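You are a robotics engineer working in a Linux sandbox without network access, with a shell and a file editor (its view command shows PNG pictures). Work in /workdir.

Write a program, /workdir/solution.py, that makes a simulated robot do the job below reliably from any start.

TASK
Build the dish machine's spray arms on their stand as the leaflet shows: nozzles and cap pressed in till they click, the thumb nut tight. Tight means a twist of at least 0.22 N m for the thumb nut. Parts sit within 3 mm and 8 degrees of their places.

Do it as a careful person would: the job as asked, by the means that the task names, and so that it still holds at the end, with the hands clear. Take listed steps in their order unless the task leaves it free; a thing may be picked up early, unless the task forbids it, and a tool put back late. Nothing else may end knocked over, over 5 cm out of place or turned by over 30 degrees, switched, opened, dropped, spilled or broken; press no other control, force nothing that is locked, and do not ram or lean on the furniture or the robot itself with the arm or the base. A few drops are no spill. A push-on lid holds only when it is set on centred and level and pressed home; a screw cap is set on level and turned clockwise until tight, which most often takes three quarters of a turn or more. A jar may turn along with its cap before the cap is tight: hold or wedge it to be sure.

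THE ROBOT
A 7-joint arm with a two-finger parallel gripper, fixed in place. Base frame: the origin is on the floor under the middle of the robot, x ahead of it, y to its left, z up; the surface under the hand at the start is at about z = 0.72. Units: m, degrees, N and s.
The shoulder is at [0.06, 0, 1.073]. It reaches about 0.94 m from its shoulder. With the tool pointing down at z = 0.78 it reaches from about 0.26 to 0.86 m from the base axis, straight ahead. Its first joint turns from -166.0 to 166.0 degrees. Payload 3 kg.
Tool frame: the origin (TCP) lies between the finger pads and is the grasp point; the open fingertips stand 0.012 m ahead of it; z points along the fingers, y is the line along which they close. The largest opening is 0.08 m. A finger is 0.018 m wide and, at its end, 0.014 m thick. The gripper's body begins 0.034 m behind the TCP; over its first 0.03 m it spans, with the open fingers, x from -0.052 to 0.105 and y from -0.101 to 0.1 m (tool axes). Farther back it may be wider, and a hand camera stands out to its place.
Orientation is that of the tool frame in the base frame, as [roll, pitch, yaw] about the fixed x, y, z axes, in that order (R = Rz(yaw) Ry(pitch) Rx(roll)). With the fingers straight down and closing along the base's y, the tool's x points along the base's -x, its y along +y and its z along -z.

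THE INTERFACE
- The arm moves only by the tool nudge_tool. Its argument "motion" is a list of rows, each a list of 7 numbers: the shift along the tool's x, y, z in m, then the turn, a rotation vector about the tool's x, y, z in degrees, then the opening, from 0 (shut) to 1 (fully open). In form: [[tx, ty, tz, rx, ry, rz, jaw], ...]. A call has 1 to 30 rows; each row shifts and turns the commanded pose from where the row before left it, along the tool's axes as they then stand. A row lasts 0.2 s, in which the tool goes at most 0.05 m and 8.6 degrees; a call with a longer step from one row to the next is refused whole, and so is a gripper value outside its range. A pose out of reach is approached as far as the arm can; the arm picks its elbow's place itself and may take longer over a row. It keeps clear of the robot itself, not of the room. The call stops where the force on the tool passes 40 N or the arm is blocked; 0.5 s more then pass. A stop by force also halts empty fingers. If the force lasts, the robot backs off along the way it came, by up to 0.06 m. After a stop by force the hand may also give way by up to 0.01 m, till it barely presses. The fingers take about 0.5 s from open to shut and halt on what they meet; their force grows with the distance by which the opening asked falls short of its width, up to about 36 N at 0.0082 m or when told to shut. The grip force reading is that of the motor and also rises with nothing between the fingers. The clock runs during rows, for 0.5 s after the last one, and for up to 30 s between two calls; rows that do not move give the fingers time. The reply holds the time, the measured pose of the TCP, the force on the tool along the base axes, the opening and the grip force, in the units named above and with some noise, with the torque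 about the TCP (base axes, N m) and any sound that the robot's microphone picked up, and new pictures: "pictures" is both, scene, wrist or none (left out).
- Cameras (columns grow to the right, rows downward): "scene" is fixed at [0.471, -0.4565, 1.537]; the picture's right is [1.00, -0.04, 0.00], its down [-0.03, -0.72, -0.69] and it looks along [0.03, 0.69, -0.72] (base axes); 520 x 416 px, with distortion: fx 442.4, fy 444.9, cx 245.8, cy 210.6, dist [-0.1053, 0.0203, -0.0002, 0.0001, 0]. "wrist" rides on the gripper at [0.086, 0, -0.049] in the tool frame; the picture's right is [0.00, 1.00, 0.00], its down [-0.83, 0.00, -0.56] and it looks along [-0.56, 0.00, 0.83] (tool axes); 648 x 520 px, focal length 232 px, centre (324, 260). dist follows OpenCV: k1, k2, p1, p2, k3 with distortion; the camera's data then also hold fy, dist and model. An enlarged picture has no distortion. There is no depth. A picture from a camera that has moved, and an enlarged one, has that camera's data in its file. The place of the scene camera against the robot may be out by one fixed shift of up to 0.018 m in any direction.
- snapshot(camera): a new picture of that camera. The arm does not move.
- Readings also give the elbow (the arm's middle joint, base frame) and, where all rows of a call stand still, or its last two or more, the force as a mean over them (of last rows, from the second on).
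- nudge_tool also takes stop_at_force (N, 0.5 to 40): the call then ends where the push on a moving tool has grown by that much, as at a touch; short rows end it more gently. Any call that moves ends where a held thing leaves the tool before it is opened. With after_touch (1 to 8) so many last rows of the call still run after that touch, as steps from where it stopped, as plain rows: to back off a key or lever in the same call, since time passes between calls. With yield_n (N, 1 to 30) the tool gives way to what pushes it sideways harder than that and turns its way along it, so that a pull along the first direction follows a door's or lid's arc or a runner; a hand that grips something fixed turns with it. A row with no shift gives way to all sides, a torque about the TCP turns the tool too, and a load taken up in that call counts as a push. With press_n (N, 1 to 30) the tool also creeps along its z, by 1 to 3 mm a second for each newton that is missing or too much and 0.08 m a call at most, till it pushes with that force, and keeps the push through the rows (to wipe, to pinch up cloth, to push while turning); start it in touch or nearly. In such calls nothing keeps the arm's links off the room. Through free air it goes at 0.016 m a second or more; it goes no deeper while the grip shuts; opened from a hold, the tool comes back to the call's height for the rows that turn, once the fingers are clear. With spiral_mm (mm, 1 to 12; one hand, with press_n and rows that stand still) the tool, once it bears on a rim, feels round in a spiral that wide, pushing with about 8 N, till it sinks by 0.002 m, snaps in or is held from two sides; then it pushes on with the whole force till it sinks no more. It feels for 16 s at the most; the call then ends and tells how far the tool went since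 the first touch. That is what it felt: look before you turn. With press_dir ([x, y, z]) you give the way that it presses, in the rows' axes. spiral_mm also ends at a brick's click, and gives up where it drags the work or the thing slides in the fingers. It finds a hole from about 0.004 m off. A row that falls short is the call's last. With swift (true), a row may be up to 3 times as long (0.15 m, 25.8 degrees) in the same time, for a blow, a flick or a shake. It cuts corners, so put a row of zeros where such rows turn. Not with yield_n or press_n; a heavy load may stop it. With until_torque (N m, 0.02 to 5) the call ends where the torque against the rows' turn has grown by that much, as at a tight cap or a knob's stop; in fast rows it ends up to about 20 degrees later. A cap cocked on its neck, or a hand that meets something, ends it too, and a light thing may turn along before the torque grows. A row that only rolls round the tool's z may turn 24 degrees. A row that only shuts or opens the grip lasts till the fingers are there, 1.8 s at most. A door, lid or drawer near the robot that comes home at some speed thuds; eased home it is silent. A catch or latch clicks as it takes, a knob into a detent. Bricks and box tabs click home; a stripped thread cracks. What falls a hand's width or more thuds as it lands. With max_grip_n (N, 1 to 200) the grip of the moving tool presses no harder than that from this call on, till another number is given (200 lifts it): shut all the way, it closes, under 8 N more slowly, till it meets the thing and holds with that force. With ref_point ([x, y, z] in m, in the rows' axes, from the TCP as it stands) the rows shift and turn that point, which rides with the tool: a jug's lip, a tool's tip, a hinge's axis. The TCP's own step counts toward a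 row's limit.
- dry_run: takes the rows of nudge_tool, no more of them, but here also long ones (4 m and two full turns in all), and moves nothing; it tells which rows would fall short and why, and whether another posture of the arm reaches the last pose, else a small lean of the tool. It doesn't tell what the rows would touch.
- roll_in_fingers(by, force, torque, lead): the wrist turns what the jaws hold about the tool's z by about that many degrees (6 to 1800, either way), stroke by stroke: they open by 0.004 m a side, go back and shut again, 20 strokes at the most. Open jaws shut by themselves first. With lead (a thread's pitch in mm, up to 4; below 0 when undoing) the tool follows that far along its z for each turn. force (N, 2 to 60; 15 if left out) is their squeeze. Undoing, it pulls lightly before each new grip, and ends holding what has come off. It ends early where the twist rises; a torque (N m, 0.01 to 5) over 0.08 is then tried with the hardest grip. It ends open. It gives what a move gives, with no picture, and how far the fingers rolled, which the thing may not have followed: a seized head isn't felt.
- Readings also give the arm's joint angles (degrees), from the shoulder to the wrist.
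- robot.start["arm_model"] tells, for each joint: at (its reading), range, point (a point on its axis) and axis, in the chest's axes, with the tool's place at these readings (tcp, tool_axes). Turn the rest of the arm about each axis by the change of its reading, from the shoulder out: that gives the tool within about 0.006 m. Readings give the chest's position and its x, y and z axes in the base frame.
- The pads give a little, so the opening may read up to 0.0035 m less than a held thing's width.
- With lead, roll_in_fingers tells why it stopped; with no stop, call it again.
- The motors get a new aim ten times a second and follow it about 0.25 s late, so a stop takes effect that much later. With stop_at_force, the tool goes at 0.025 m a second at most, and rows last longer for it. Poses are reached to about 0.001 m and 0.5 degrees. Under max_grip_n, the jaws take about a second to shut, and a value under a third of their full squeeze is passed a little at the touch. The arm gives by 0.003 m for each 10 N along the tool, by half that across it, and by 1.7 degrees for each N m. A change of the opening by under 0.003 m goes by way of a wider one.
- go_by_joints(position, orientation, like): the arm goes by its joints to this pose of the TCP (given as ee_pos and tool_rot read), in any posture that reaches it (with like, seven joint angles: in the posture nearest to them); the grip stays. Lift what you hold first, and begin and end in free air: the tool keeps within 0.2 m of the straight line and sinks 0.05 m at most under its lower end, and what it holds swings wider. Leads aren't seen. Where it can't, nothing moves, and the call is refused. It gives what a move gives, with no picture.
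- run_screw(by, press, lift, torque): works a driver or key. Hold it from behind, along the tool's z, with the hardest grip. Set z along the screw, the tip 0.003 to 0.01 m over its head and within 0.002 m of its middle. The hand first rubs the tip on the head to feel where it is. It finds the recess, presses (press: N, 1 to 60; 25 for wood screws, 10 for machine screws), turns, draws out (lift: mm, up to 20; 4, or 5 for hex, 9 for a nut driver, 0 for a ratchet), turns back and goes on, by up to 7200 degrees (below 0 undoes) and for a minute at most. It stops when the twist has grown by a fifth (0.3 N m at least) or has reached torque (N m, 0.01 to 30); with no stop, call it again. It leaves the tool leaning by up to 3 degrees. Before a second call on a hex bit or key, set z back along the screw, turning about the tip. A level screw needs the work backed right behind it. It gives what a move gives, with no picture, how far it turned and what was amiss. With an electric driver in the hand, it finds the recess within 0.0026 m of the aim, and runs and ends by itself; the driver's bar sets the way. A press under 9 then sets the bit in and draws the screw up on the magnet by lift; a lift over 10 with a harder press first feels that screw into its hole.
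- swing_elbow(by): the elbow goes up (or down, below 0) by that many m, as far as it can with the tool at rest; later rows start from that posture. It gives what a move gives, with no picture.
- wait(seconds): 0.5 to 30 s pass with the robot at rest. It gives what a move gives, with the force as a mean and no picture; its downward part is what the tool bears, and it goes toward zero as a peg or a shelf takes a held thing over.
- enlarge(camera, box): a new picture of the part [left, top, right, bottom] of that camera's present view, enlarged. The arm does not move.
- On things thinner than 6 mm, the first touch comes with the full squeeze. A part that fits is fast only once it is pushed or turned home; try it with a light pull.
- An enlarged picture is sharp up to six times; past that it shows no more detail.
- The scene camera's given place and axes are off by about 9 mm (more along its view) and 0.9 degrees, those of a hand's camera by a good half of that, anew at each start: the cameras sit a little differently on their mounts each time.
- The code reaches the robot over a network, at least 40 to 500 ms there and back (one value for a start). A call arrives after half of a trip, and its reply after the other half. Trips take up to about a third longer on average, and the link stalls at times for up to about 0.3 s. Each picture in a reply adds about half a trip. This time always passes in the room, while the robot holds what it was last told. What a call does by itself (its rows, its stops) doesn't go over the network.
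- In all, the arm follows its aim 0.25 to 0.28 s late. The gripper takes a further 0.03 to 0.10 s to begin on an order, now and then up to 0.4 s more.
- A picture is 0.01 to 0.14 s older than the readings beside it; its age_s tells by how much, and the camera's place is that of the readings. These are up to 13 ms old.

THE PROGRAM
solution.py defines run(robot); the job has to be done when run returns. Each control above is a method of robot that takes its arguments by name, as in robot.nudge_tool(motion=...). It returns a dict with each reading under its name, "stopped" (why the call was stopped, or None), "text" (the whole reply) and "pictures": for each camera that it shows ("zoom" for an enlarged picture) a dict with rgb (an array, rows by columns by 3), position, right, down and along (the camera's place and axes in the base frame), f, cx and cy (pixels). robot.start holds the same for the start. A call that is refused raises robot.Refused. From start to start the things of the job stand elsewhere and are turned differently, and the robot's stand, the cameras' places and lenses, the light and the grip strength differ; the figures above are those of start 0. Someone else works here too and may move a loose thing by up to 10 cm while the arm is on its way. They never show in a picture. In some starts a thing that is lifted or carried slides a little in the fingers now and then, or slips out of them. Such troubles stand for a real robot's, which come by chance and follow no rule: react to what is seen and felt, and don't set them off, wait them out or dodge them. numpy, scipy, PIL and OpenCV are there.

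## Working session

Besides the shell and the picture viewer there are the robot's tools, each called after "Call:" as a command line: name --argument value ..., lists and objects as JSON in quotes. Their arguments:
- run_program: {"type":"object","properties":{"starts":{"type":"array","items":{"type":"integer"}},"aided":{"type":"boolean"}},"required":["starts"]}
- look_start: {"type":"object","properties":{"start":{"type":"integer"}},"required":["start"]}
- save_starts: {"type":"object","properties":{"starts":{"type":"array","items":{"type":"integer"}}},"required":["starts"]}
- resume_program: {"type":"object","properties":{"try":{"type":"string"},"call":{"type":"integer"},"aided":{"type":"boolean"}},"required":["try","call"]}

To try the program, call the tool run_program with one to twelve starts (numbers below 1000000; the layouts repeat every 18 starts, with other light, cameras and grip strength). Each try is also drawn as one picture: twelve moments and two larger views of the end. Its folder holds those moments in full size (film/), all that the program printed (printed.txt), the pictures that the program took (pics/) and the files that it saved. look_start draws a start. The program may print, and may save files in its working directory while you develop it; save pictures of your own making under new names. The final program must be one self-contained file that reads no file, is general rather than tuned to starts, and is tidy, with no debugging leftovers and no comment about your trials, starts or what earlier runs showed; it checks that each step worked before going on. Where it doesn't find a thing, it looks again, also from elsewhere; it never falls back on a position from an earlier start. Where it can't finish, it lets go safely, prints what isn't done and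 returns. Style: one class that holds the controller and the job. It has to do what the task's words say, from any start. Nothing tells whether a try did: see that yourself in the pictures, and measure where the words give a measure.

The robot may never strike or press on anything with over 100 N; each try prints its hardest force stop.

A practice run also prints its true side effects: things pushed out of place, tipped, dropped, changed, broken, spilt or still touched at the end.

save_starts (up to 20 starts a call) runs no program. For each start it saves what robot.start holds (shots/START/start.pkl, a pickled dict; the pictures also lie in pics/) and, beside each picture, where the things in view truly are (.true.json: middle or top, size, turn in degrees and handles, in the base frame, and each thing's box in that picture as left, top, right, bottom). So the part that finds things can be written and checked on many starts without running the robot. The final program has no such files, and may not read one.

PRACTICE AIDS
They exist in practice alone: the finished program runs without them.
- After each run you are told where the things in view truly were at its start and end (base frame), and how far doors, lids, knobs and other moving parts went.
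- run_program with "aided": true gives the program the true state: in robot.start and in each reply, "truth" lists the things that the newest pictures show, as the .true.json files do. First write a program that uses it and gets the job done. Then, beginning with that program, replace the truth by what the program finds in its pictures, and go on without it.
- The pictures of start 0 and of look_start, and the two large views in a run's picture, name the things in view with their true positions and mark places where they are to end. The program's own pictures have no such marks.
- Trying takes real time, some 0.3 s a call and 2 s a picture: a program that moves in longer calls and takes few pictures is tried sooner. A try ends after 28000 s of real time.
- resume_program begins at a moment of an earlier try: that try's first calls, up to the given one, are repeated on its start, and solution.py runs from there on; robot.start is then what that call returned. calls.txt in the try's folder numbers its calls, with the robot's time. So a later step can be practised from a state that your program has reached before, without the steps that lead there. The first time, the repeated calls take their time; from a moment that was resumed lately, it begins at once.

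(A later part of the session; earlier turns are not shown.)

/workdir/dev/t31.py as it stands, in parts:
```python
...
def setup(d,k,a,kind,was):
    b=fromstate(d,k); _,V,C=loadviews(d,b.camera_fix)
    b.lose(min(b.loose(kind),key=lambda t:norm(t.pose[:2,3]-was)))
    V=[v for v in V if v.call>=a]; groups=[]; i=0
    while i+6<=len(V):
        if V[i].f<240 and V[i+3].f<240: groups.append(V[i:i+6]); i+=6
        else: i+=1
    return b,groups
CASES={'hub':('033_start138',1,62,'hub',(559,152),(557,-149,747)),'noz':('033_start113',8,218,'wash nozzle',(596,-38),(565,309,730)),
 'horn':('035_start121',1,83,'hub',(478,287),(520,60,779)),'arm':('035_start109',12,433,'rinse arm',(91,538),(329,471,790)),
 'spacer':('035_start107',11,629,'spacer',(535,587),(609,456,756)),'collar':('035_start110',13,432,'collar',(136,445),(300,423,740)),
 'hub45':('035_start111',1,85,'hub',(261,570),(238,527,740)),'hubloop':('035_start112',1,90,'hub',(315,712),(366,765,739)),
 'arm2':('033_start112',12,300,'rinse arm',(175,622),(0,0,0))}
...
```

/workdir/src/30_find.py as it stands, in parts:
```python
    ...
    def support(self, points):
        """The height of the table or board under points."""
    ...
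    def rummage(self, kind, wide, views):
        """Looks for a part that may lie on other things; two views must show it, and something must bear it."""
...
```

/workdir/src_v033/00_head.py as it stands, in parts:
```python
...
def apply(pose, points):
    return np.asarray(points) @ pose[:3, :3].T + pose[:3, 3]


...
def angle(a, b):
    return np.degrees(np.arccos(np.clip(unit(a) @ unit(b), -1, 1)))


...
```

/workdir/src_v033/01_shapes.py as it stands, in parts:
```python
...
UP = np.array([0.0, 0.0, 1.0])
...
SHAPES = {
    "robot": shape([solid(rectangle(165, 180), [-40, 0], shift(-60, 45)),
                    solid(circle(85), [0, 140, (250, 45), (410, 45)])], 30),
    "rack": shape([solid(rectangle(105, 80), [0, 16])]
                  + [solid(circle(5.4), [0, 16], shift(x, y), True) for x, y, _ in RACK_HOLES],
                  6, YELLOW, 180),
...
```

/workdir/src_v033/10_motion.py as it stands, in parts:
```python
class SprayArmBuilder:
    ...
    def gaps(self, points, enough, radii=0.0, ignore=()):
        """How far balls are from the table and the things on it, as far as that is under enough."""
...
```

```bash
cd /workdir && cat src/50_job.py; cat dev/cases.py dev/t36.py dev/t32.py
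```

```text
    # ---- The job ----

    def holding(self):
        """Whether the part is still between the fingers; if it has slipped out, it counts as lost."""
        if self.held:
            self.held.pose = self.tool @ self.in_hand
            if self.width < self.taken.grip.width - 5:
                self.lose(self.held)
        return bool(self.held)

    def lower(self, goal, pace=4.0, touches=2):
        """Goes to a pose with care and stops at a firm touch; tells whether the tool got there."""
        for _ in range(touches):
            if not self.move(goal, pace=pace, stop_at_force=8):
                break
        return norm((self.tool - goal)[:3, 3]) < 3

    def press(self, force, rows, **options):
        """Pushes straight down with a force for so many rows."""
        self.move(rest=rows, press_n=force, press_dir=(-self.tool[2, :3]).tolist(), **options)

    def let_go(self, rise):
        """Eases off until the tool presses no more, opens the fingers a little and rises."""
        self.held = None
        self.move(self.tool, rest=3)
        eased = shift(*self.force * GIVE + 0.5 * UP) @ self.aim
        for _ in range(3):
            if not self.move(eased, eased, min(self.taken.grip.width + 8, 80)):
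                break
        self.move(shift(0, 0, rise) @ self.aim, pace=15, rest=1)

    def push(self, part):
        """Tries to push a part that the fingers cannot get round into the open."""
        plan = self.pushing(part)
        if plan and self.travel(shift(*plan.backs[-1]) @ plan.pose, plan.joints):
            self.move(0)
            if self.lower(shift(*plan.backs[0]) @ plan.pose) and self.lower(plan.pose):
                self.lower(shift(*plan.way) @ plan.pose)
            self.move(*(shift(*back) @ self.tool for back in plan.backs), pace=12)

    def approach(self, step, parts, aside):
        """Takes the hand over one of the parts and measures it; returns the plan for taking it."""
        plan = self.plan(step, parts, aside)
        part = plan.part if plan else parts[0]
        for _ in range(3):
            if not plan:
                self.push(part)
                return self.lose(part)
            hover = shift(*HOVER * plan.back) @ plan.pose
            self.opening = max(self.opening, plan.opening)
            if not self.travel(hover, plan.joints):
                return self.mishaps.append(plan.pose)
            view = self.picture(apply(part.pose, part.model.middle), min(0.7 * part.model.size + 10, 110))
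            plan = self.examine(part, view) and self.plan(step, [part], aside)
            if plan and apart(hover, shift(*HOVER * plan.back) @ plan.pose) < 12:
                return plan
        return None

    def fetch(self, step, parts, aside=False):
        """Tries to take one of the parts for a step, or so as to lay it aside."""
        plan = self.approach(step, parts, aside)
        if not plan:
            return
        self.opening, self.taken = plan.opening, plan
        self.move(*(shift(*height * plan.back) @ plan.pose for height in (HOVER, 36, 28)))
        if self.lower(plan.pose):
            self.move(0)
        if self.opening or abs(self.width + 0.7 - plan.grip.width) > 3:
            self.mishaps.append(plan.pose)
            if self.width < 3:
                self.lose(plan.part)
            self.let_go(40)
            return
        self.held, self.in_hand = plan.part, inv(self.tool) @ plan.pose @ inv(plan.grip.pose)
        self.in_hand[1, 3] -= apply(self.in_hand, plan.part.model.middle)[1]
        self.move(shift(0, 0, 25) @ self.aim, pace=9)

    def set_down(self, plan=None):
        """Lays the held part down as planned, or else where it was taken."""
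        for way in filter(None, (plan, self.taken)):
            if self.holding() and self.travel(shift(0, 0, 25) @ way.pose, way.joints) and self.holding():
                self.lower(way.pose, 2)
                self.held.pose = way.rest
                self.mishaps.append(way.pose)
                self.let_go(40)

    def make_room(self, todo):
        """Lays aside the loose parts near the stand that the coming steps would shut in."""
        for kind, last in {step.kind: k for k, step in enumerate(todo) if k}.items():
            count = sum(step.kind == kind for step in todo)
            for _ in range(count + 3):
                self.search(kind, count)
                cramped = [part for part in self.loose(kind)
                           if norm((part.pose - self.thing("stand").pose)[:2, 3]) < 260
                           and self.hardship(part, todo[:last]) > self.hardship(part) + 8]
                if not cramped:
                    break
                self.fetch(todo[last], cramped, True)
                self.set_down(self.taken.onward)
                if self.holding():
                    raise RuntimeError(f"the {kind} could not be laid aside")

    def measure_held(self, view):
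        """Finds how the part sits in the fingers, in which it may have slid; tells whether it shows."""
        part, model = self.held, self.held.model
        view.free[:], view.colours[:] = True, model.colour
        offsets = grid(range(-10, 11), [0], range(-10, 11)) @ self.tool[:3, :3].T
        swung = [self.tool @ turn("y", k * min(6, 500 / model.size)) @ self.in_hand for k in range(-6, 7)]
        scores = np.array([self.scan(model, start, offsets, [view], 0.8) for start in swung])
        i, j = np.unravel_index(scores.argmax(), scores.shape)
        kept, slid = (self.fit(model, start, [view], REACHES + REACHES[2:], (start, self.tool[:3, :3], GRIPPED))
                      for start in (part.pose, shift(*offsets[j]) @ swung[i]))
        part.score, pose = slid if slid[0] > kept[0] + 0.03 else kept
        if part.score > SEEN:
            part.pose, self.in_hand = pose, inv(self.tool) @ pose
        return part.score > SEEN

    def measure_base(self, base, view):
        """Measures the stand by its spindle's tip, or an arm on it; tells whether the view shows it.

        The height gives a little in the fit, or a low view would read an error in it as one in distance.
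        """
        detail, height = SHAPES["spindle tip"] if base.kind == "stand" else None, base.pose[2, 3]
        there = self.refit(base, [view], (1, 1, 0.5, 0.005, 0.005, 0.005 if detail else 0.5), REACHES, detail)
        base.pose = shift(0, 0, height - base.pose[2, 3]) @ base.pose
        return there

    def find_work(self):
        """Looks for the stand anew and takes along the parts that are fitted on it."""
        stand = self.thing("stand")
        before, middle = stand.pose, stand.pose[:3, 3]
        views = [self.look(middle, None, 380, heading(-middle) + side) for side in (-40, 40)]
        if not self.refit(stand, views, LEVEL, WIDE_REACHES):
            stand.pose = self.seek("stand", views)
            stand.pose = stand.pose @ turn("z", 180 * (stand.pose[:3, 0] @ before[:3, 0] < 0))
        for thing in self.things:
            if thing.fitted:
                thing.pose = stand.pose @ inv(before) @ thing.pose
                if "arm" in thing.kind:
                    self.refit(thing, views, LEVEL, WIDE_REACHES)

    def line_up(self, step):
        """Takes the held part over its seat, by pictures that show both; returns the way to place it."""
        part, base = self.held, self.thing(step.base)
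        over = shift(0, 0, step.depth + (17 if part.model.size < 40 else 34))
        blocked = part.model.size > 75
        for attempt in range(6):
            hold = Record(pose=inv(self.in_hand), width=self.taken.grip.width)
            plan = self.placing(step, part, hold) or self.placing(step, part, hold, 1.5)
            if not plan:
                return self.set_down(self.laying(step, part, hold, {}))
            # A part that would block the sight of the spindle waits beside it.
            beside = step.base == "stand" and (blocked or plan.pose[2, 0] > 0.25)
            away = np.sign(plan.pose[:3, 1] @ (plan.pose - self.thing("leaflet").pose)[:3, 3])
            arrived = self.travel(over @ plan.pose @ shift(0, min(part.model.size, 55) * away * beside), plan.joints)
            if not self.holding():
                return None
            if not arrived:
                self.mishaps.append(plan.pose)
                continue
            radius = min(0.6 * part.model.size + 12, 90)
            held = self.measure_held(self.picture(apply(part.pose, part.model.middle), radius))
            there = self.measure_base(base, self.picture(apply(self.seat(step), (step.depth - 3) * UP), 32))
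            aim = self.seat(step) @ plan.spin @ inv(self.in_hand)
            change, plan.pose = to_vector(inv(plan.pose) @ aim), aim
            if ((held and there) or attempt > 2) and norm(change[:3]) < 2.5 and norm(change[3:]) < 4:
                plan.over = over @ aim
                return plan
            blocked |= not there
            if attempt == 2 and not there:
                self.find_work()
        return self.set_down()

    def insert(self, step, plan, feel):
        """Lowers the held part to its seat, if wished feeling for the way in; tells whether it is in."""
        def above(rise):
            return shift(0, 0, rise) @ plan.pose

        def height():
            return (self.tool - plan.pose)[2, 3]

        def entered():
            return self.clicked or height() < min(plan.lift + 3, step.mouth - 2.5)

        threaded = step.depth > step.mouth
        self.move(plan.over, plan.over, above(step.depth + 7), pace=20, rest=1)
        if threaded and self.holding():
            self.lower(above(step.mouth + 7))
        if abs(height() - step.mouth - 7) < 3:
            self.swing(above(step.mouth + 3), self.joints, 0)
        if not self.holding():
            return False
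        self.clicked = False
        if step.pressed:
            self.press(14 if plan.lift < 1 else 9, 10)
        else:
            goal = above(plan.lift)
            for _ in range(3):
                if self.lower(goal, 2 if step.mouth < 20 else 4, 1):
                    break
                goal[:2, 3] = self.tool[:2, 3]
        if (feel or threaded) and not entered():
            self.press(12, 5, spiral_mm=4)
            if not entered():
                self.lower(shift(0, 0, plan.lift - height()) @ self.tool)
        if entered() and norm((self.tool - plan.pose)[:2, 3]) < 5:
            return True
        self.mishaps.append(plan.pose)
        self.move(shift(0, 0, (plan.over - self.tool)[2, 3]) @ self.tool, pace=15)
        return False

    def press_home(self, step, part):
        """Presses on a part that stands in its seat, with the shut fingers, until it clicks."""
        plan = self.placing(step, part, grip(0, shift(0, 0, part.model.high[2]) @ pointing(), 0, 0))
        if plan and self.travel(shift(0, 0, step.depth + 12) @ plan.pose, plan.joints):
            self.move(0, shift(0, 0, step.depth + 2) @ plan.pose, pace=5)
            for force in (14, 22):
                if not self.clicked and self.tool[2, 3] > plan.pose[2, 3] - 3:
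                    self.press(force, 8)
            self.move(shift(0, 0, 25) @ self.tool, 40)

    def seated(self, part, seat):
        """Whether pictures show a part at its seat; its pose is then brought up to date."""
        middle, radius = apply(seat, part.model.middle), min(0.7 * part.model.size + 10, 130)
        for side in (None, 60, -60):
            view = (self.picture(middle, radius) if side is None else
                    self.look(middle, radius, 200, heading(self.tool[:3, 0]) + side))
            part.pose = seat
            if self.refit(part, [view], (0.3, 0.3, 2, 1, 1, 4), (5, 3.5) + REACHES):
                error = to_vector(inv(seat) @ part.pose)
                part.pose = seat @ turn("z", error[5])
                if norm(error[:3]) < 2 and norm(error[3:5 + (part.model.period > 30)]) < 6:
                    return True
        return False

    def put(self, step, feel):
        """Tries to fit the held part; tells whether it is fitted."""
        part = self.held
        plan = self.line_up(step)
        if not (plan and self.insert(step, plan, feel)):
            return False
        part.pose = self.seat(step)
        self.let_go(30)
        if step.pressed and not self.clicked:
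            self.press_home(step, part)
        part.fitted = self.seated(part, self.seat(step)) or (step.pressed and self.clicked)
        return part.fitted

    def snug(self):
        """Turns the held nut on in small steps while it resists; returns the most twist that it bore."""
        twists, most = [0.0, 0.0], 0.0
        for count in range(50):
            self.roll(2, 5, PITCH)
            twists.append(self.twist)
            most = max(most, np.mean(twists[-3:]))
            if most > 2 * TIGHT or np.mean(twists[-3:]) < most - 0.1 or (count > 9 and most < 0.08):
                break
        return most

    def tighten(self):
        """Screws the thumb nut down, stroke by stroke, until it is tight."""
        nut, stand = self.thing("thumb nut"), self.thing("stand")
        hold = min(GRIPS[nut.kind], key=lambda grip: grip.cost)
        home = stand.pose @ shift(0, 0, NUT_HOME)
        rise, stiff, twists = (nut.pose - home)[2, 3], False, [0.0]
        poses = np.array([nut.pose @ spin @ hold.pose for spin in self.spins(nut)])
        joints, strain = self.postures(poses)
        k = np.argmin(strain + abs(joints[:, 6] - self.arm.low[6] - 40) / 10)
        if not self.travel(shift(0, 0, 25) @ poses[k], joints[k]):
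            raise RuntimeError("the thumb nut is out of reach")
        begin = shift(0, 0, -rise) @ poses[k]
        for _ in range(26):
            self.move(shift(0, 0, rise) @ begin, 0, pace=10)
            if stiff:
                twists.append(self.snug())
            stiff = not stiff and self.roll(239, 24, PITCH, until_torque=0.17)
            rolled = (heading(begin[:3, 0]) - heading(self.tool[:3, 0]) + 30) % 360 - 30
            rise = max(rise - PITCH * rolled / 360, 0)
            self.move(hold.width + 12)
            if twists[-1] > 1.7 * TIGHT or np.sum(np.greater(twists, 1.2 * TIGHT)) == 2:
                break
            flats = nut.model.period * round(rolled / nut.model.period) if stiff else rolled
            begin = begin @ turn("z", rolled - flats)
            self.roll(-flats, 24)
        self.move(shift(0, 0, 40) @ self.aim, rest=1)
        if max(twists) < 1.15 * TIGHT or not self.seated(nut, home):
            raise RuntimeError("the thumb nut is not tight")
        arm = self.thing("rinse arm")
        across = arm.pose[:3, 1] * (arm.pose[:3, 1] @ self.tool[:3, 0])
        view = self.look(arm.pose[:3, 3], 130, 230, heading(across))
        self.refit(arm, [view], (0.5, 0.5, 0.005, 0.005, 0.005, 5), (9, 7) + WIDE_REACHES)

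    def do(self, step):
        """Does one step of the leaflet."""
        self.mishaps, puts = [], 0
        for _ in range(18):
            if not self.holding():
                self.search(step.kind)
                if not self.loose(step.kind):
                    raise RuntimeError(f"no {step.kind} is to be seen")
                self.fetch(step, self.loose(step.kind))
            elif self.put(step, puts > 0):
                return
            else:
                puts += 1
        raise RuntimeError(f"the {step.kind} could not be fitted")

    def build(self, todo):
        """Does the steps in their order and strikes each from the list once it is done."""
        while todo:
            if todo[0].kind not in SMALL_PARTS:
                self.make_room(todo)
            self.do(todo[0])
            if todo[0].kind == "thumb nut":
                self.tighten()
            del todo[0]

    def run(self):
        todo = list(LEAFLET)
        try:
            if not (self.survey() or self.survey()):
                raise RuntimeError("the hand camera could not be calibrated")
            self.last_seen = self.lookouts.mean(0)
            for kind, count in SMALL_PARTS.items():
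                self.search(kind, count)
            self.build(todo)
            print("The spray arms are built.")
        except (RuntimeError, self.robot.Refused) as trouble:
            print(f"Stopped: {trouble}. Not done: {', '.join(step.kind for step in todo)}.")
            if self.holding():
                self.set_down()
        self.move(shift(0, 0, max(TABLE + 220 - self.tool[2, 3], 0)) @ self.tool)


def run(robot):
    SprayArmBuilder(robot).run()
exec(open('/workdir/dev/t31.py').read().split("if __name__=='__main__'")[0].replace('split("if __name__")','split("def play")'))
# replay searches: what is found at each stop (the find is then forgotten again)
exec(open('/workdir/dev/cases.py').read())
for arg in sys.argv[1:]:
  c,n=arg.split(':'); *args,P=CASES[c]; kind=args[3]; b,groups=setup(*args); P=np.array(P,float); m=SHAPES[kind]; print('==',c)
  for g in groups[:int(n)]:
    views=[g[0],g[3],g[1],g[2],g[4],g[5]]; out=[]
    for f in (lambda:b.discover(views,True),lambda:b.rummage(kind,views[:2],views)):
        t0=time.time(); old=list(b.things); f(); out.append('| %.0fs'%(time.time()-t0))
        for p in b.things[len(old):]:
            near=b.sharpest(views,p.pose[:3,3],3); mid=apply(p.pose,m.middle); e=norm(mid-P)
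            out.append('%.2f(%s) %s t%.0f'%(p.score,' '.join('%.2f@%.1f'%(b.score(m,p.pose,[v]),v.f/b.project(v,mid)[1]) for v in near),'d%.0f'%e if e<30 else 'PHANTOM%s'%mid.round(),angle(p.pose[:3,2],UP)))
        b.things=old
    print(g[0].call,*out,flush=True)
  del groups
exec(open('/workdir/dev/t31.py').read().split("if __name__=='__main__'")[0].replace('split("if __name__")','split("def play")'))
print(apply(pointing(0,30)@shift(9,0,-12),FINGER)[:,2].min())
*args,P=CASES[sys.argv[1]]; kind=args[3]; b,groups=setup(*args)
for g in groups:
    t0=time.time(); b.discover([g[0],g[3],g[1],g[2],g[4],g[5]],True); print(g[0].call,'%.0fs'%(time.time()-t0),[(apply(p.pose,p.model.middle),p.score) for p in b.loose(kind)])
    if b.loose(kind): break
part=b.loose(kind)[0]; t0=time.time(); p=b.pushing(part); print(time.time()-t0,p and (p.cost,p.way,angle(-p.pose[:3,2],UP)))
t0=time.time(); p=b.plan(LEAFLET[args[1]],[part]); print(time.time()-t0,p and (p.cost,p.grip.width,p.opening,angle(-p.pose[:3,2],UP),p.onward.risk,hasattr(p.onward,'rest')))
```

```bash
cd /workdir && for f in dev/cases.py dev/t31.py dev/t36.py dev/t32.py dev/x8.py dev/x9.py dev/x6.py dev/x3.py dev/rec.py; do echo "#### $f"; cat $f; echo; done; ls dev runs | head -120
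```

```text
#### dev/cases.py
exec(open('/workdir/dev/t31.py').read().split("if __name__=='__main__'")[0].replace('split("if __name__")','split("def play")'))

#### dev/t31.py
# replay a search: dir state firstcall kind truepoint [nearest-to point of the lost part]
exec(open('/workdir/dev/t17.py').read().split("if __name__")[0])
def setup(d,k,a,kind,was):
    b=fromstate(d,k); _,V,C=loadviews(d,b.camera_fix)
    b.lose(min(b.loose(kind),key=lambda t:norm(t.pose[:2,3]-was)))
    V=[v for v in V if v.call>=a]; groups=[]; i=0
    while i+6<=len(V):
        if V[i].f<240 and V[i+3].f<240: groups.append(V[i:i+6]); i+=6
        else: i+=1
    return b,groups
CASES={'hub':('033_start138',1,62,'hub',(559,152),(557,-149,747)),'noz':('033_start113',8,218,'wash nozzle',(596,-38),(565,309,730)),
 'horn':('035_start121',1,83,'hub',(478,287),(520,60,779)),'arm':('035_start109',12,433,'rinse arm',(91,538),(329,471,790)),
 'spacer':('035_start107',11,629,'spacer',(535,587),(609,456,756)),'collar':('035_start110',13,432,'collar',(136,445),(300,423,740)),
 'hub45':('035_start111',1,85,'hub',(261,570),(238,527,740)),'hubloop':('035_start112',1,90,'hub',(315,712),(366,765,739)),
 'arm2':('033_start112',12,300,'rinse arm',(175,622),(0,0,0))}
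if __name__=='__main__':
    *args,P=CASES[sys.argv[1]]; P=np.array(P,float); kind=args[3]
    b,groups=setup(*args)
    for g in groups[:15]:
        views=[g[0],g[3],g[1],g[2],g[4],g[5]]
        if not b.sharpest(views,P,3): continue
        out=[]
        for h in ():
            sp=b.novelties(views,h); dd=[norm(s[:2]-P[:2]) for s in sp]; out.append('%d/%d d%.0f'%(np.argmin(dd),len(sp),min(dd)))
        t0=time.time(); patch=P+grid(range(-30,31,3),range(-30,31,3),[0]); patch[:,2]=b.support(patch)+10
        views=[b.unhidden(v,patch) for v in b.sharpest(views,P,3)]; out.append('%.2fs'%(time.time()-t0))
        fits=sorted(b.identify(np.r_[P[:2],736],[kind],views,True),key=lambda f:-f[0])[:2]
        print(g[0].call,['%.1f'%(v.f/b.project(v,P[None])[1][0]) for v in b.sharpest(views,P,3)],out,' | '.join('%.2f d%.1f t%.0f c%d v%d'%(s,norm(apply(p,SHAPES[kind].middle)-P),angle(p[:3,2],UP),b.credible(s,kind,p,views),b.vacant(kind,p)) for s,_,p in fits),flush=True)

#### dev/t36.py
# replay searches: what is found at each stop (the find is then forgotten again)
exec(open('/workdir/dev/cases.py').read())
for arg in sys.argv[1:]:
  c,n=arg.split(':'); *args,P=CASES[c]; kind=args[3]; b,groups=setup(*args); P=np.array(P,float); m=SHAPES[kind]; print('==',c)
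  for g in groups[:int(n)]:
    views=[g[0],g[3],g[1],g[2],g[4],g[5]]; out=[]
    for f in (lambda:b.discover(views,True),lambda:b.rummage(kind,views[:2],views)):
        t0=time.time(); old=list(b.things); f(); out.append('| %.0fs'%(time.time()-t0))
        for p in b.things[len(old):]:
            near=b.sharpest(views,p.pose[:3,3],3); mid=apply(p.pose,m.middle); e=norm(mid-P)
            out.append('%.2f(%s) %s t%.0f'%(p.score,' '.join('%.2f@%.1f'%(b.score(m,p.pose,[v]),v.f/b.project(v,mid)[1]) for v in near),'d%.0f'%e if e<30 else 'PHANTOM%s'%mid.round(),angle(p.pose[:3,2],UP)))
        b.things=old
    print(g[0].call,*out,flush=True)
  del groups

#### dev/t32.py
exec(open('/workdir/dev/t31.py').read().split("if __name__=='__main__'")[0].replace('split("if __name__")','split("def play")'))
print(apply(pointing(0,30)@shift(9,0,-12),FINGER)[:,2].min())
*args,P=CASES[sys.argv[1]]; kind=args[3]; b,groups=setup(*args)
for g in groups:
    t0=time.time(); b.discover([g[0],g[3],g[1],g[2],g[4],g[5]],True); print(g[0].call,'%.0fs'%(time.time()-t0),[(apply(p.pose,p.model.middle),p.score) for p in b.loose(kind)])
    if b.loose(kind): break
part=b.loose(kind)[0]; t0=time.time(); p=b.pushing(part); print(time.time()-t0,p and (p.cost,p.way,angle(-p.pose[:3,2],UP)))
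t0=time.time(); p=b.plan(LEAFLET[args[1]],[part]); print(time.time()-t0,p and (p.cost,p.grip.width,p.opening,angle(-p.pose[:3,2],UP),p.onward.risk,hasattr(p.onward,'rest')))

#### dev/x8.py
def run(robot):
    d, k, was = CASE
    b = resumed(robot, d, k); b.aim = b.tool; kind = LEAFLET[k].kind
    b.lose(min(b.loose(kind), key=lambda t: norm(t.pose[:2, 3] - was))); b.last_seen = np.r_[b.tool[:2, 3], TABLE]
    b.search(kind); part = b.loose(kind)[0]; b.push(part); b.lose(part)
    try: b.build(LEAFLET[k:k + 1]); print('done')
    except RuntimeError as e: print(e)

#### dev/x9.py
class Dropper(Dbg):
    """lets go of parts on their way, to practise the recovery"""
    due = False
    def do(s, step):
        k = [x is step for x in LEAFLET].index(True); s.due = s.rng.uniform() < (0.45 if k < 11 else 0.9); s.losses = 0; super().do(step)
    def lose(s, part):
        super().lose(part); s.losses = getattr(s, 'losses', 0) + 1
        if s.losses > 5: raise RuntimeError('too many losses')
    def swing(s, pose, joints, splits=2):
        L = norm((pose - s.tool)[:2, 3])
        if s.due and s.held and L > 60:
            s.due = False; run_ = min(100 / L, 1); u = s.rng.uniform(0, 1) ** 0.7 * (1 - run_)
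            q0, q1 = (s.joints + (joints - s.joints) * a for a in (u, u + run_)); p0, p1 = s.chain(np.array([q0, q1]))[0]
            if u > 0.02: super().swing(p0, q0)
            way = to_vector(inv(s.aim) @ p1); n = int(max(4, norm(way[3:]) / 8 + 1, norm(way[:3]) / 45 + 1)); s.opening = min(s.width + 14, 80)
            s.send([[*way[:3] @ to_pose(way * k / n)[:3, :3] / n, *way[3:] / n, s.opening * (k >= n - 2)] for k in range(n)])
            s.log('DROP', s.held.kind, apply(inv(s.thing('stand').pose), s.tool[:3, 3])); s.move(0); return 'dropped'
        return super().swing(pose, joints, splits)
def run(robot):
    import traceback
    robot=Rec(robot); b=Dropper(robot); b.rng=np.random.default_rng(int(robot.start['pictures']['wrist']['rgb'].sum()))
    try:
        b.run(); b.log('END', sum(t.fitted for t in b.things), 'fitted', __import__('resource').getrusage(0).ru_maxrss // 1024, 'MB')
    except Exception: print('# CRASH', traceback.format_exc(),file=robot._l,flush=True); raise

#### dev/x6.py
def run(robot):
    d, k, n = CASE
    b = resumed(robot, d, k); b.aim = b.tool
    b.lose(b.loose(LEAFLET[k].kind)[0]); b.last_seen = np.r_[b.tool[:2, 3], TABLE]
    try: b.build(LEAFLET[k:k + n]); print('done')
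    except RuntimeError as e: print(e)

#### dev/x3.py
def run(robot):
    import traceback
    robot=Rec(robot); b=Dbg(robot)
    try:
        b.run(); b.log('END', sum(t.fitted for t in b.things), 'fitted', __import__('resource').getrusage(0).ru_maxrss // 1024, 'MB')
    except Exception: print('# CRASH', traceback.format_exc(),file=robot._l,flush=True); raise

#### dev/rec.py
import pickle, time
np.set_printoptions(precision=1, suppress=True, linewidth=220)
class Rec:
    def __init__(s, robot):
        s._r = robot; s.start = robot.start; s.Refused = robot.Refused; s._t = time.time(); s._n = 0
        s._f = open('calls.pkl', 'wb'); pickle.dump(('start', {}, robot.start), s._f); s._l = open('trace.txt', 'w')
    def __getattr__(s, name):
        def call(**k):
            import sys
            f = sys._getframe(1); who = []
            while f and len(who) < 2 and f.f_code.co_name not in ('run', 'do'):
                if f.f_code.co_name not in who + ['move', 'send', 'swing', 'picture', '<genexpr>', '<listcomp>', 'build']: who.append(f.f_code.co_name)
                f = f.f_back
            try: r = getattr(s._r, name)(**k)
            except s.Refused as e:
                pickle.dump((name, k, str(e)), s._f); print('REFUSED', name, k, e, file=s._l, flush=True); raise
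            pickle.dump((name, k, r), s._f); s._f.flush(); s._n += 1
            line = '%d %4.0f/%.0f %6s %s %s' % (s._n, time.time() - s._t, time.process_time(), r.get('time_s'), name[:5], '<'.join(who))
            if 'ee_pos' in r:
                line += ' p%s r%s F%s Mz%.2f w%.1f q%s' % (np.array(r['ee_pos']) * 1000, np.array(r['tool_rot']), np.array(r['ft_force']), r['wrist_torque'][2], r['width'] * 1000, np.rint(r['joint angles']).astype(int))
                if 'like' in k and abs(np.array(k['like']) - r['joint angles']).max() > 12: line += ' LIKE%s' % np.rint(k['like']).astype(int)
                for key in ('heard', 'stopped'):
                    if r.get(key): line += ' %s:%s' % (key.upper(), str(r[key])[:70])
            print(' '.join(line.split()), file=s._l, flush=True)
            return r
        return call

class Dbg(SprayArmBuilder):
    """logs decisions, saves overlays and state for resuming"""
    def log(s, *a): print('   #', *a, file=s.robot._l, flush=True)
    def shot(s, tag, view, things):
        im = view.rgb[..., ::-1].copy()
        for t, c in zip(things, ((255, 0, 255), (0, 255, 255))):
            for p in s.edges(t.model, t.pose, view)[1]:
                if s.lookup(view.free, p) or t is s.held: cv2.circle(im, tuple(np.rint(np.clip(p, -1e4, 1e4) * 8).astype(int)), 8, c, -1, cv2.LINE_AA, 3)
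        cv2.imwrite('o%03d_%s_%s.jpg' % (s.robot._n, tag, things[0].kind.replace(' ', '')), im)
    def refit(s, thing, views, spreads, reaches=REACHES, detail=None):
        before = thing.pose; r = super().refit(thing, views, spreads, reaches, detail); m = thing.model.middle
        import sys; who = sys._getframe(1).f_code.co_name
        s.log('refit', who, thing.kind, '%.2f' % thing.score, 'at', apply(thing.pose, m), 'd', apply(thing.pose, m) - apply(before, m), to_vector(thing.pose @ inv(before))[3:], 'tilt %.0f' % angle(thing.pose[:3, 2], UP))
        if len(views) == 1: s.shot(who, s.unhidden(views[0], s.edges(thing.model, thing.pose, views[0])[0], thing), [thing])
        return r
    def measure_held(s, view):
        before = s.in_hand; r = super().measure_held(view); m = s.held.model.middle
        s.log('held', s.held.kind, '%.2f' % s.held.score, 'd', apply(s.in_hand, m) - apply(before, m), to_vector(s.in_hand @ inv(before))[3:]); s.shot('held', view, [s.held]); return r
    def plan(s, step, parts, aside=False):
        t = time.process_time(); p = super().plan(step, parts, aside)
        s.log('plan ASIDE' if aside else 'plan', step.kind, '%.1fs' % (time.process_time() - t), *(('cost %.1f grip %.1f risk %.1f open %.0f tilt %.0f lift' % (p.cost, p.grip.cost, p.onward.risk, p.opening - p.grip.width, angle(-p.pose[:3, 2], UP)), round(getattr(p.onward, 'lift', -1), 1), p.pose[:3, 3]) if p else ('NONE',))); return p
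    def lose(s, part): s.log('LOSE', part.kind, part.pose[:3, 3]); super().lose(part)
    def add(s, kind, pose, score=1.0):
        import sys
        if sys._getframe(1).f_code.co_name != 'hardship': s.log('add', kind, '%.2f' % score, apply(pose, SHAPES[kind].middle), 'tilt %.0f' % angle(pose[:3, 2], UP))
        return super().add(kind, pose, score)
    def insert(s, step, plan, feel):
        s.log('aim', plan.pose[:3, 3], 'lift %.1f' % plan.lift); r = super().insert(step, plan, feel)
        s.log('insert', step.kind, 'OK' if r else 'FAILED', s.clicked, s.tool[:3, 3] - plan.pose[:3, 3], s.force); return r
    def snug(s):
        r = super().snug(); s.log('snug %.3f' % r); return r
    def calibrate(s, *a):
        r = super().calibrate(*a); s.log('calibrate', 'OK' if r else 'FAILED', (to_vector(s.camera_fix) * (1, 1, 1, 10, 10, 10))); return r
    def pushing(s, part):
        p = super().pushing(part); s.log('DRAG', part.kind, apply(part.pose, part.model.middle), *(('cost %.1f tilt %.0f' % (p.cost, angle(-p.pose[:3, 2], UP)), p.way) if p else ('NONE',))); return p
    def find_work(s): s.log('FIND WORK'); super().find_work()
    def set_down(s, plan=None): s.log('SET DOWN', bool(plan)); super().set_down(plan)
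    def press_home(s, step, part): s.log('PRESS HOME'); super().press_home(step, part)
    def seated(s, part, seat):
        r = super().seated(part, seat)
        if not r: s.log('NOT SEATED', part.kind)
        return r
    def travel(s, goal, joints):
        r = super().travel(goal, joints)
        if not r: s.log('TRAVEL FAILED', goal[:3, 3])
        return r
    def do(s, step):
        k = [x is step for x in LEAFLET].index(True); s.log('STEP', k, step.kind, 'call', s.robot._n)
        pickle.dump(dict(fix=s.camera_fix, lookouts=s.lookouts, things=[(t.kind, t.pose, t.fitted) for t in s.things], call=s.robot._n, opening=s.opening), open('state%02d.pkl' % k, 'wb'))
        super().do(step)

def resumed(robot, d, k):
    """a builder in the state saved before step k of try d"""
    start = pickle.load(open('/workdir/runs/%s/calls.pkl' % d, 'rb'))[2]
    r = Rec(robot); r.start = start; r._f.seek(0); pickle.dump(('start', {}, start), r._f); r._f.truncate()
    b = Dbg(r); st = pickle.load(open('/workdir/runs/%s/state%02d.pkl' % (d, k), 'rb')); r._n = st['call']
    b.camera_fix, b.lookouts, b.opening = st['fix'], st['lookouts'], st['opening']; b.last_seen = b.lookouts.mean(0)
    b.things = [Record(kind=kind, model=SHAPES[kind], pose=pose, score=1, fitted=f) for kind, pose, f in st['things']]
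    b.note(r.wait(seconds=0.5)); return b

dev:
P8.pkl
base.py
build.py
cal.py
cases.py
data8.py
drops.py
ed.py
eng.py
hand.py
m1.py
m2.py
m3.py
m4.py
m5.py
mont.py
odd.sh
pic.py
rec.py
replay.py
t1.py
t10.py
t11.py
t12.py
t13.py
t14.py
t15.py
t16.py
t17.py
t18.py
t19.py
t2.py
t20.py
t21.py
t22.py
t23.py
t24.py
t25.py
t26.py
t27.py
t28.py
t29.py
t3.py
t30.py
t31.py
t32.py
t33.py
t34.py
t35.py
t36.py
t37.py
t4.py
t5.py
t6.py
t7.py
t8.py
t9.py
tr.sh
x1.py
x2.py
x3.py
x4.py
x5.py
x6.py
x7.py
x8.py
x9.py

runs:
026_start55
027_start62
027_start64
027_start65
027_start66
027_start67
027_start69
027_start70
027_start71
028_start73
028_start74
028_start75
028_start76
028_start77
028_start78
028_start79
028_start80
029_start81
029_start82
029_start83
029_start84
029_start85
029_start86
029_start87
029_start88
030_start89
030_start90
030_start91
030_start92
030_start93
030_start94
030_start95
030_start96
031_start100
031_start101
031_start102
031_start104
031_start89
031_start97
031_start98
031_start99
032_start103
032_start105
032_start106
032_start108
032_start110
032_start117
032_start120
032_start122
033_start107
```

```bash
cd /workdir && cat dev/t37.py; echo ------; cat dev/t17.py; echo -----; cat dev/t22.py; echo ----; cat dev/replay.py; cat dev/ed.py; cat dev/odd.sh; ls runs | tail -20; df -h /workdir | tail -1; free -m
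```

```text
exec(open('/workdir/dev/cases.py').read())
ims=[]
for c,h,r in (('spacer',36,18),('horn',55,28),('noz',16,14)):
  *args,P=CASES[c]; kind=args[3]; b,groups=setup(*args); P=np.array(P,float); m=SHAPES[kind]; out=[]
  for n,g in enumerate(groups[:8]):
    views=[g[0],g[3],g[1],g[2],g[4],g[5]]
    sp=b.novelties(views,h,r); dd=[norm(s[:2]-P[:2]) for s in sp]; out.append('[%d d%.0f]'%(next((i for i,x in enumerate(dd) if x<18),-1),min(dd)))
    if n==0:
      for v in (g[1],g[4]):
        im=(v.rgb[...,::-1]*(0.5+0.5*b.unexplained(v))[...,None]).astype(np.uint8)
        for i,s in enumerate(sp[:12]): cv2.putText(im,str(i),tuple(map(int,b.project(v,s)[0]+(-6,6))),0,.7,(255,0,255),2)
        ims.append(im)
  print(c,*out)
mont(ims,'tmp/a.png',2,0.75)
------
# offline planning from saved first states
exec(open('/workdir/dev/eng.py').read())
def fromstate(d,k=0):
    b=SprayArmBuilder(Record(start=pickle.load(open(f'/workdir/runs/{d}/calls.pkl','rb'))[2])); f=f'/workdir/runs/{d}/state{k:02d}.pkl'
    st=pickle.load(open(f,'rb')); b.things=[Record(kind=kind,model=SHAPES[kind],pose=pose,score=1,fitted=f) for kind,pose,f in st['things']]
    for t in b.things:
        if 'arm' in t.kind and not t.fitted: t.pose=b.rested(t.kind,t.pose)
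    b.camera_fix=st['fix']; b.lookouts=st['lookouts']; return b
def play(b,d,show=lambda st,p:'arm' in st.kind or p.cost-p.onward.risk>12 or p.onward.risk-getattr(p.onward,'lift',0)/5>5):
    out=[]; t0=time.time()
    for k,st in enumerate(LEAFLET):
        if 'arm' in st.kind:
            todo=LEAFLET[k:]
            for kind,last in {s.kind:k for k,s in enumerate(todo) if k}.items():
                for part in b.loose(kind):
                    if norm((part.pose-b.thing('stand').pose)[:2,3])<260:
                        h1,h0=b.hardship(part,todo[:last]),b.hardship(part)
                        if h1>h0+6: out.append('[%s %.0f>%.0f]'%(kind,h0,h1))
                        if h1>h0+8:
                            p=b.plan(todo[last],[part],True); out.append('ASIDE' if p else 'NOASIDE')
                            if p: part.pose=p.onward.rest
        for _ in range(2):
            p=b.plan(st,b.loose(st.kind))
            if not p: out.append(st.kind+' NONE'); part=(b.loose(st.kind) or [b.add(st.kind,np.eye(4))])[0]; break
            part=p.part
            if show(st,p): out.append('%s c%.0f r%.0f x%.0f t%.0f/%.0f l%.0f'%(st.kind[:3]+st.kind[-1],p.cost,p.onward.risk,apply(p.grip.pose,[0,0,8])[0],angle(-p.pose[:3,2],UP),angle(-p.onward.pose[:3,2],UP),getattr(p.onward,'lift',-1)))
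            if hasattr(p.onward,'rest'): part.pose=p.onward.rest
            else: b.joints=p.onward.joints; break
        part.pose=b.seat(st)@shift(0,0,-9*(st.kind=='thumb nut')); part.fitted=True
    print(d,'%ds'%(time.time()-t0),' | '.join(out),flush=True)
if __name__=='__main__':
    for d in sys.argv[1:]: play(fromstate(d),d)
-----
exec(open('/workdir/dev/replay.py').read().split("if __name__")[0])
for d in sys.argv[1:]:
    b=SprayArmBuilder(Replay(d))
    try: b.survey()
    except AssertionError as e: print(d,'differs',e); continue
    old=[l for l in open(f'/workdir/runs/{d}/trace.txt').read().split('refit survey rinse arm')[1].split('go_by')[0].split('\n') if '# add' in l and ' 1.00 ' not in l]
    print(d,len(old),'->',sum(t.kind in SMALL_PARTS for t in b.things),dict(SMALL_PARTS-Counter(t.kind for t in b.things)),flush=True)
----
# replays a try's survey offline from its recorded replies
exec(open('/workdir/dev/eng.py').read())
import resource
def rss(): return resource.getrusage(resource.RUSAGE_SELF).ru_maxrss//1024
class Replay:
    class Refused(Exception): pass
    def __init__(s,d): s._f=open(f'/workdir/runs/{d}/calls.pkl','rb'); s.start=pickle.load(s._f)[2]
    def __getattr__(s,name):
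        def call(**k):
            n,_,r=pickle.load(s._f); assert n==name,(n,name)
            if isinstance(r,str): raise s.Refused(r)
            return r
        return call
if __name__=='__main__':
    print('import',rss()); b=SprayArmBuilder(Replay(sys.argv[1]))
    for name in ('seek','calibrate','refit','discover','novelties'):
        def wrap(f,name=name):
            def g(*a,**k):
                r0=rss(); r=f(*a,**k)
                if rss()>r0+8: print(name,r0,rss())
                return r
            return g
        setattr(b,name,wrap(getattr(b,name)))
    t=time.process_time(); b.survey(); print(rss(),len(b.things),time.process_time()-t)
def sub(f, a, b):
    import glob
    f = glob.glob('/workdir/src/%s*' % f)[0] if f[0].isdigit() else '/workdir/' + f
    s = open(f).read(); assert s.count(a) == 1, (f, s.count(a), a[:60]); open(f, 'w').write(s.replace(a, b))
def meth(f, name, new):
    """replace a whole method"""
    import glob, re
    f = glob.glob('/workdir/src/%s*' % f)[0]; s = open(f).read()
    m = re.search(r'^    def %s\(.*?(?=^    (?:def |@|# ----)|^\S|\Z)' % name, s, re.S | re.M); assert m, name
    tail = m[0][len(m[0].rstrip('\n')):]
    open(f, 'w').write(s[:m.start()] + (new.strip('\n') + tail if new else '') + s[m.end():])
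#!/bin/bash
# odd.sh prefix: unusual events of the tries
for d in runs/$1*; do echo "== $d $(grep -E '^[0-9]+ ' $d/trace.txt | tail -1 | tr -s ' ' | cut -d' ' -f1-3) $(grep '# END' $d/trace.txt)"
awk '/^[0-9]/{n=$1} /# STEP/{s=$3} /FAILED|NOT SEATED|LOSE|SET DOWN|PRESS HOME|FIND WORK|NONE|CRASH|REFUSED|snug [0-9]|thud|crack|passed its limit|left the tool|blocked|short|ASIDE|SLID|DRAG|DROP/{x=$0; sub(/ p\[.*q\[[^]]*\]/,"",x); gsub(/ +/," ",x); print "s" s, "c" n, substr(x,1,130)}' $d/trace.txt | head -${2:-14}; done
032_start108
032_start110
032_start117
032_start120
032_start122
033_start107
033_start109
033_start111
033_start112
033_start113
033_start121
033_start126
033_start138
034_start113
035_start107
035_start109
035_start110
035_start111
035_start112
035_start121
/dev/vda        252G   13G   70G  15% /
               total        used        free      shared  buff/cache   available
Mem:            3984         366        3418          13         451        3618
Swap:              0           0           0
```

```bash
cd /workdir && cat > dev/t38.py <<'E'
exec(open('/workdir/dev/cases.py').read())
for arg in sys.argv[1:]:
  c,n=arg.split(':'); *args,P=CASES[c]; kind=args[3]; b,groups=setup(*args); P=np.array(P,float); m=SHAPES[kind]; print('==',c)
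  old_rested=b.rested
  def rested(kind,pose):
      pts=apply(pose,m.points); r=old_rested(kind,pose)
      print('   lift %.1f gap %.1f'%((pts[:,2]-b.support(pts)).min(),b.gaps(pts,7).min()),apply(pose,m.middle),'t%.1f'%angle(pose[:3,2],UP),'->',apply(r,m.middle),'t%.1f'%angle(r[:3,2],UP),'gap %.1f'%b.gaps(apply(r,m.points),7).min(),flush=True); return r
  b.rested=rested
  for g in groups[:int(n)]:
    views=[g[0],g[3],g[1],g[2],g[4],g[5]]; old=list(b.things); b.rummage(kind,views[:2],views); b.things=old
  del groups
E
python3 dev/t38.py horn:5 arm2:3 spacer:5 2>&1 | tail -30; grep -i "rinse arm" runs/033_start112/trace.txt | head -20
```

```text
== horn
   lift 3.6 gap -0.9 [519.97  60.23 779.39] t43.7 -> [519.97  60.23 776.39] t43.7 gap -0.9
   lift 3.8 gap -1.0 [519.67  60.13 779.7 ] t43.3 -> [519.67  60.13 776.7 ] t43.3 gap -1.0
== arm2
   lift -2.7 gap -2.7 [174.73 620.57 735.73] t6.4 -> [174.73 620.57 738.47] t6.4 gap 0.0
== spacer
   lift 14.8 gap -0.7 [608.57 456.46 755.61] t2.1 -> [608.57 456.46 755.61] t2.1 gap -0.7
   lift 13.7 gap -2.3 [609.36 456.45 754.65] t2.4 -> [609.36 456.45 754.65] t2.4 gap -2.3
   # add rinse arm 1.00 [176.7 623.7 735.6] tilt 16
   # refit survey rinse arm 0.57 at [176.7 623.5 735.6] d [ 0.  -0.2 -0. ] [ 0.6 -0.5  0.1] tilt 17
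   # STEP 12 rinse arm call 288
   # plan rinse arm 1.4s cost 38.5 grip 32.0 risk 0.0 open 5 tilt 17 lift 0.0 [146.1 650.8 748.2]
   # refit examine rinse arm 0.53 at [176.2 621.7 738. ] d [ 0.2 -0.5 -0. ] [-1.6  0.6  0. ] tilt 3
   # plan rinse arm 0.2s cost 0.8 grip 0.0 risk 0.4 open 14 tilt 3 lift 2.0 [175.6 621.6 750. ]
   # refit examine rinse arm 0.61 at [175.5 621.4 736.5] d [-0.2 -0.1 -0.1] [-0.9  0.7  0. ] tilt 2
   # plan rinse arm 0.2s cost 0.6 grip 0.0 risk 0.4 open 14 tilt 2 lift 2.0 [175.8 621.8 747.9]
   # LOSE rinse arm [188.1 619.4 760.1]
   # add rinse arm 1.00 [174.7 620.6 735.7] tilt 6
   # refit search rinse arm 0.68 at [174.3 620.4 735.2] d [-0.4 -0.2 -0.5] [-4.1  3.7 -0.2] tilt 1
   # plan rinse arm 0.2s cost 1.0 grip 0.0 risk 0.4 open 14 tilt 1 lift 2.0 [174.2 620.2 746.2]
   # refit examine rinse arm 0.60 at [174.6 619.7 736.7] d [ 0.5 -0.8 -0.1] [-1.2  0.1 -0. ] tilt 1
   # plan rinse arm 0.2s cost 0.6 grip 0.0 risk 0.4 open 14 tilt 1 lift 2.0 [174.7 619.9 747.8]
   # held rinse arm 0.56 d [-1.5  0.1  1.2] [ 0.2 -1.1  0. ]
   # insert rinse arm OK False [0.  0.  1.7] [ 0.3 -0.1 -1.7]
   # refit seated rinse arm 0.59 at [449.5 463.5 805.8] d [ 0.2 -0.3 -1. ] [ 0.5 -0.1 -0. ] tilt 1
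   # refit tighten rinse arm 0.63 at [449.6 463.2 806.8] d [ 0.4 -0.5 -0. ] [ 0.   0.  -4.2] tilt 0
   # refit measure_base rinse arm 0.72 at [449.1 463.2 806.6] d [-0.6 -0.  -0.3] [0.  0.  0.1] tilt 0
   # refit measure_base rinse arm 0.69 at [448.9 463.3 806.6] d [-0.2  0.1 -0.3] [ 0.  -0.  -0.1] tilt 0
```

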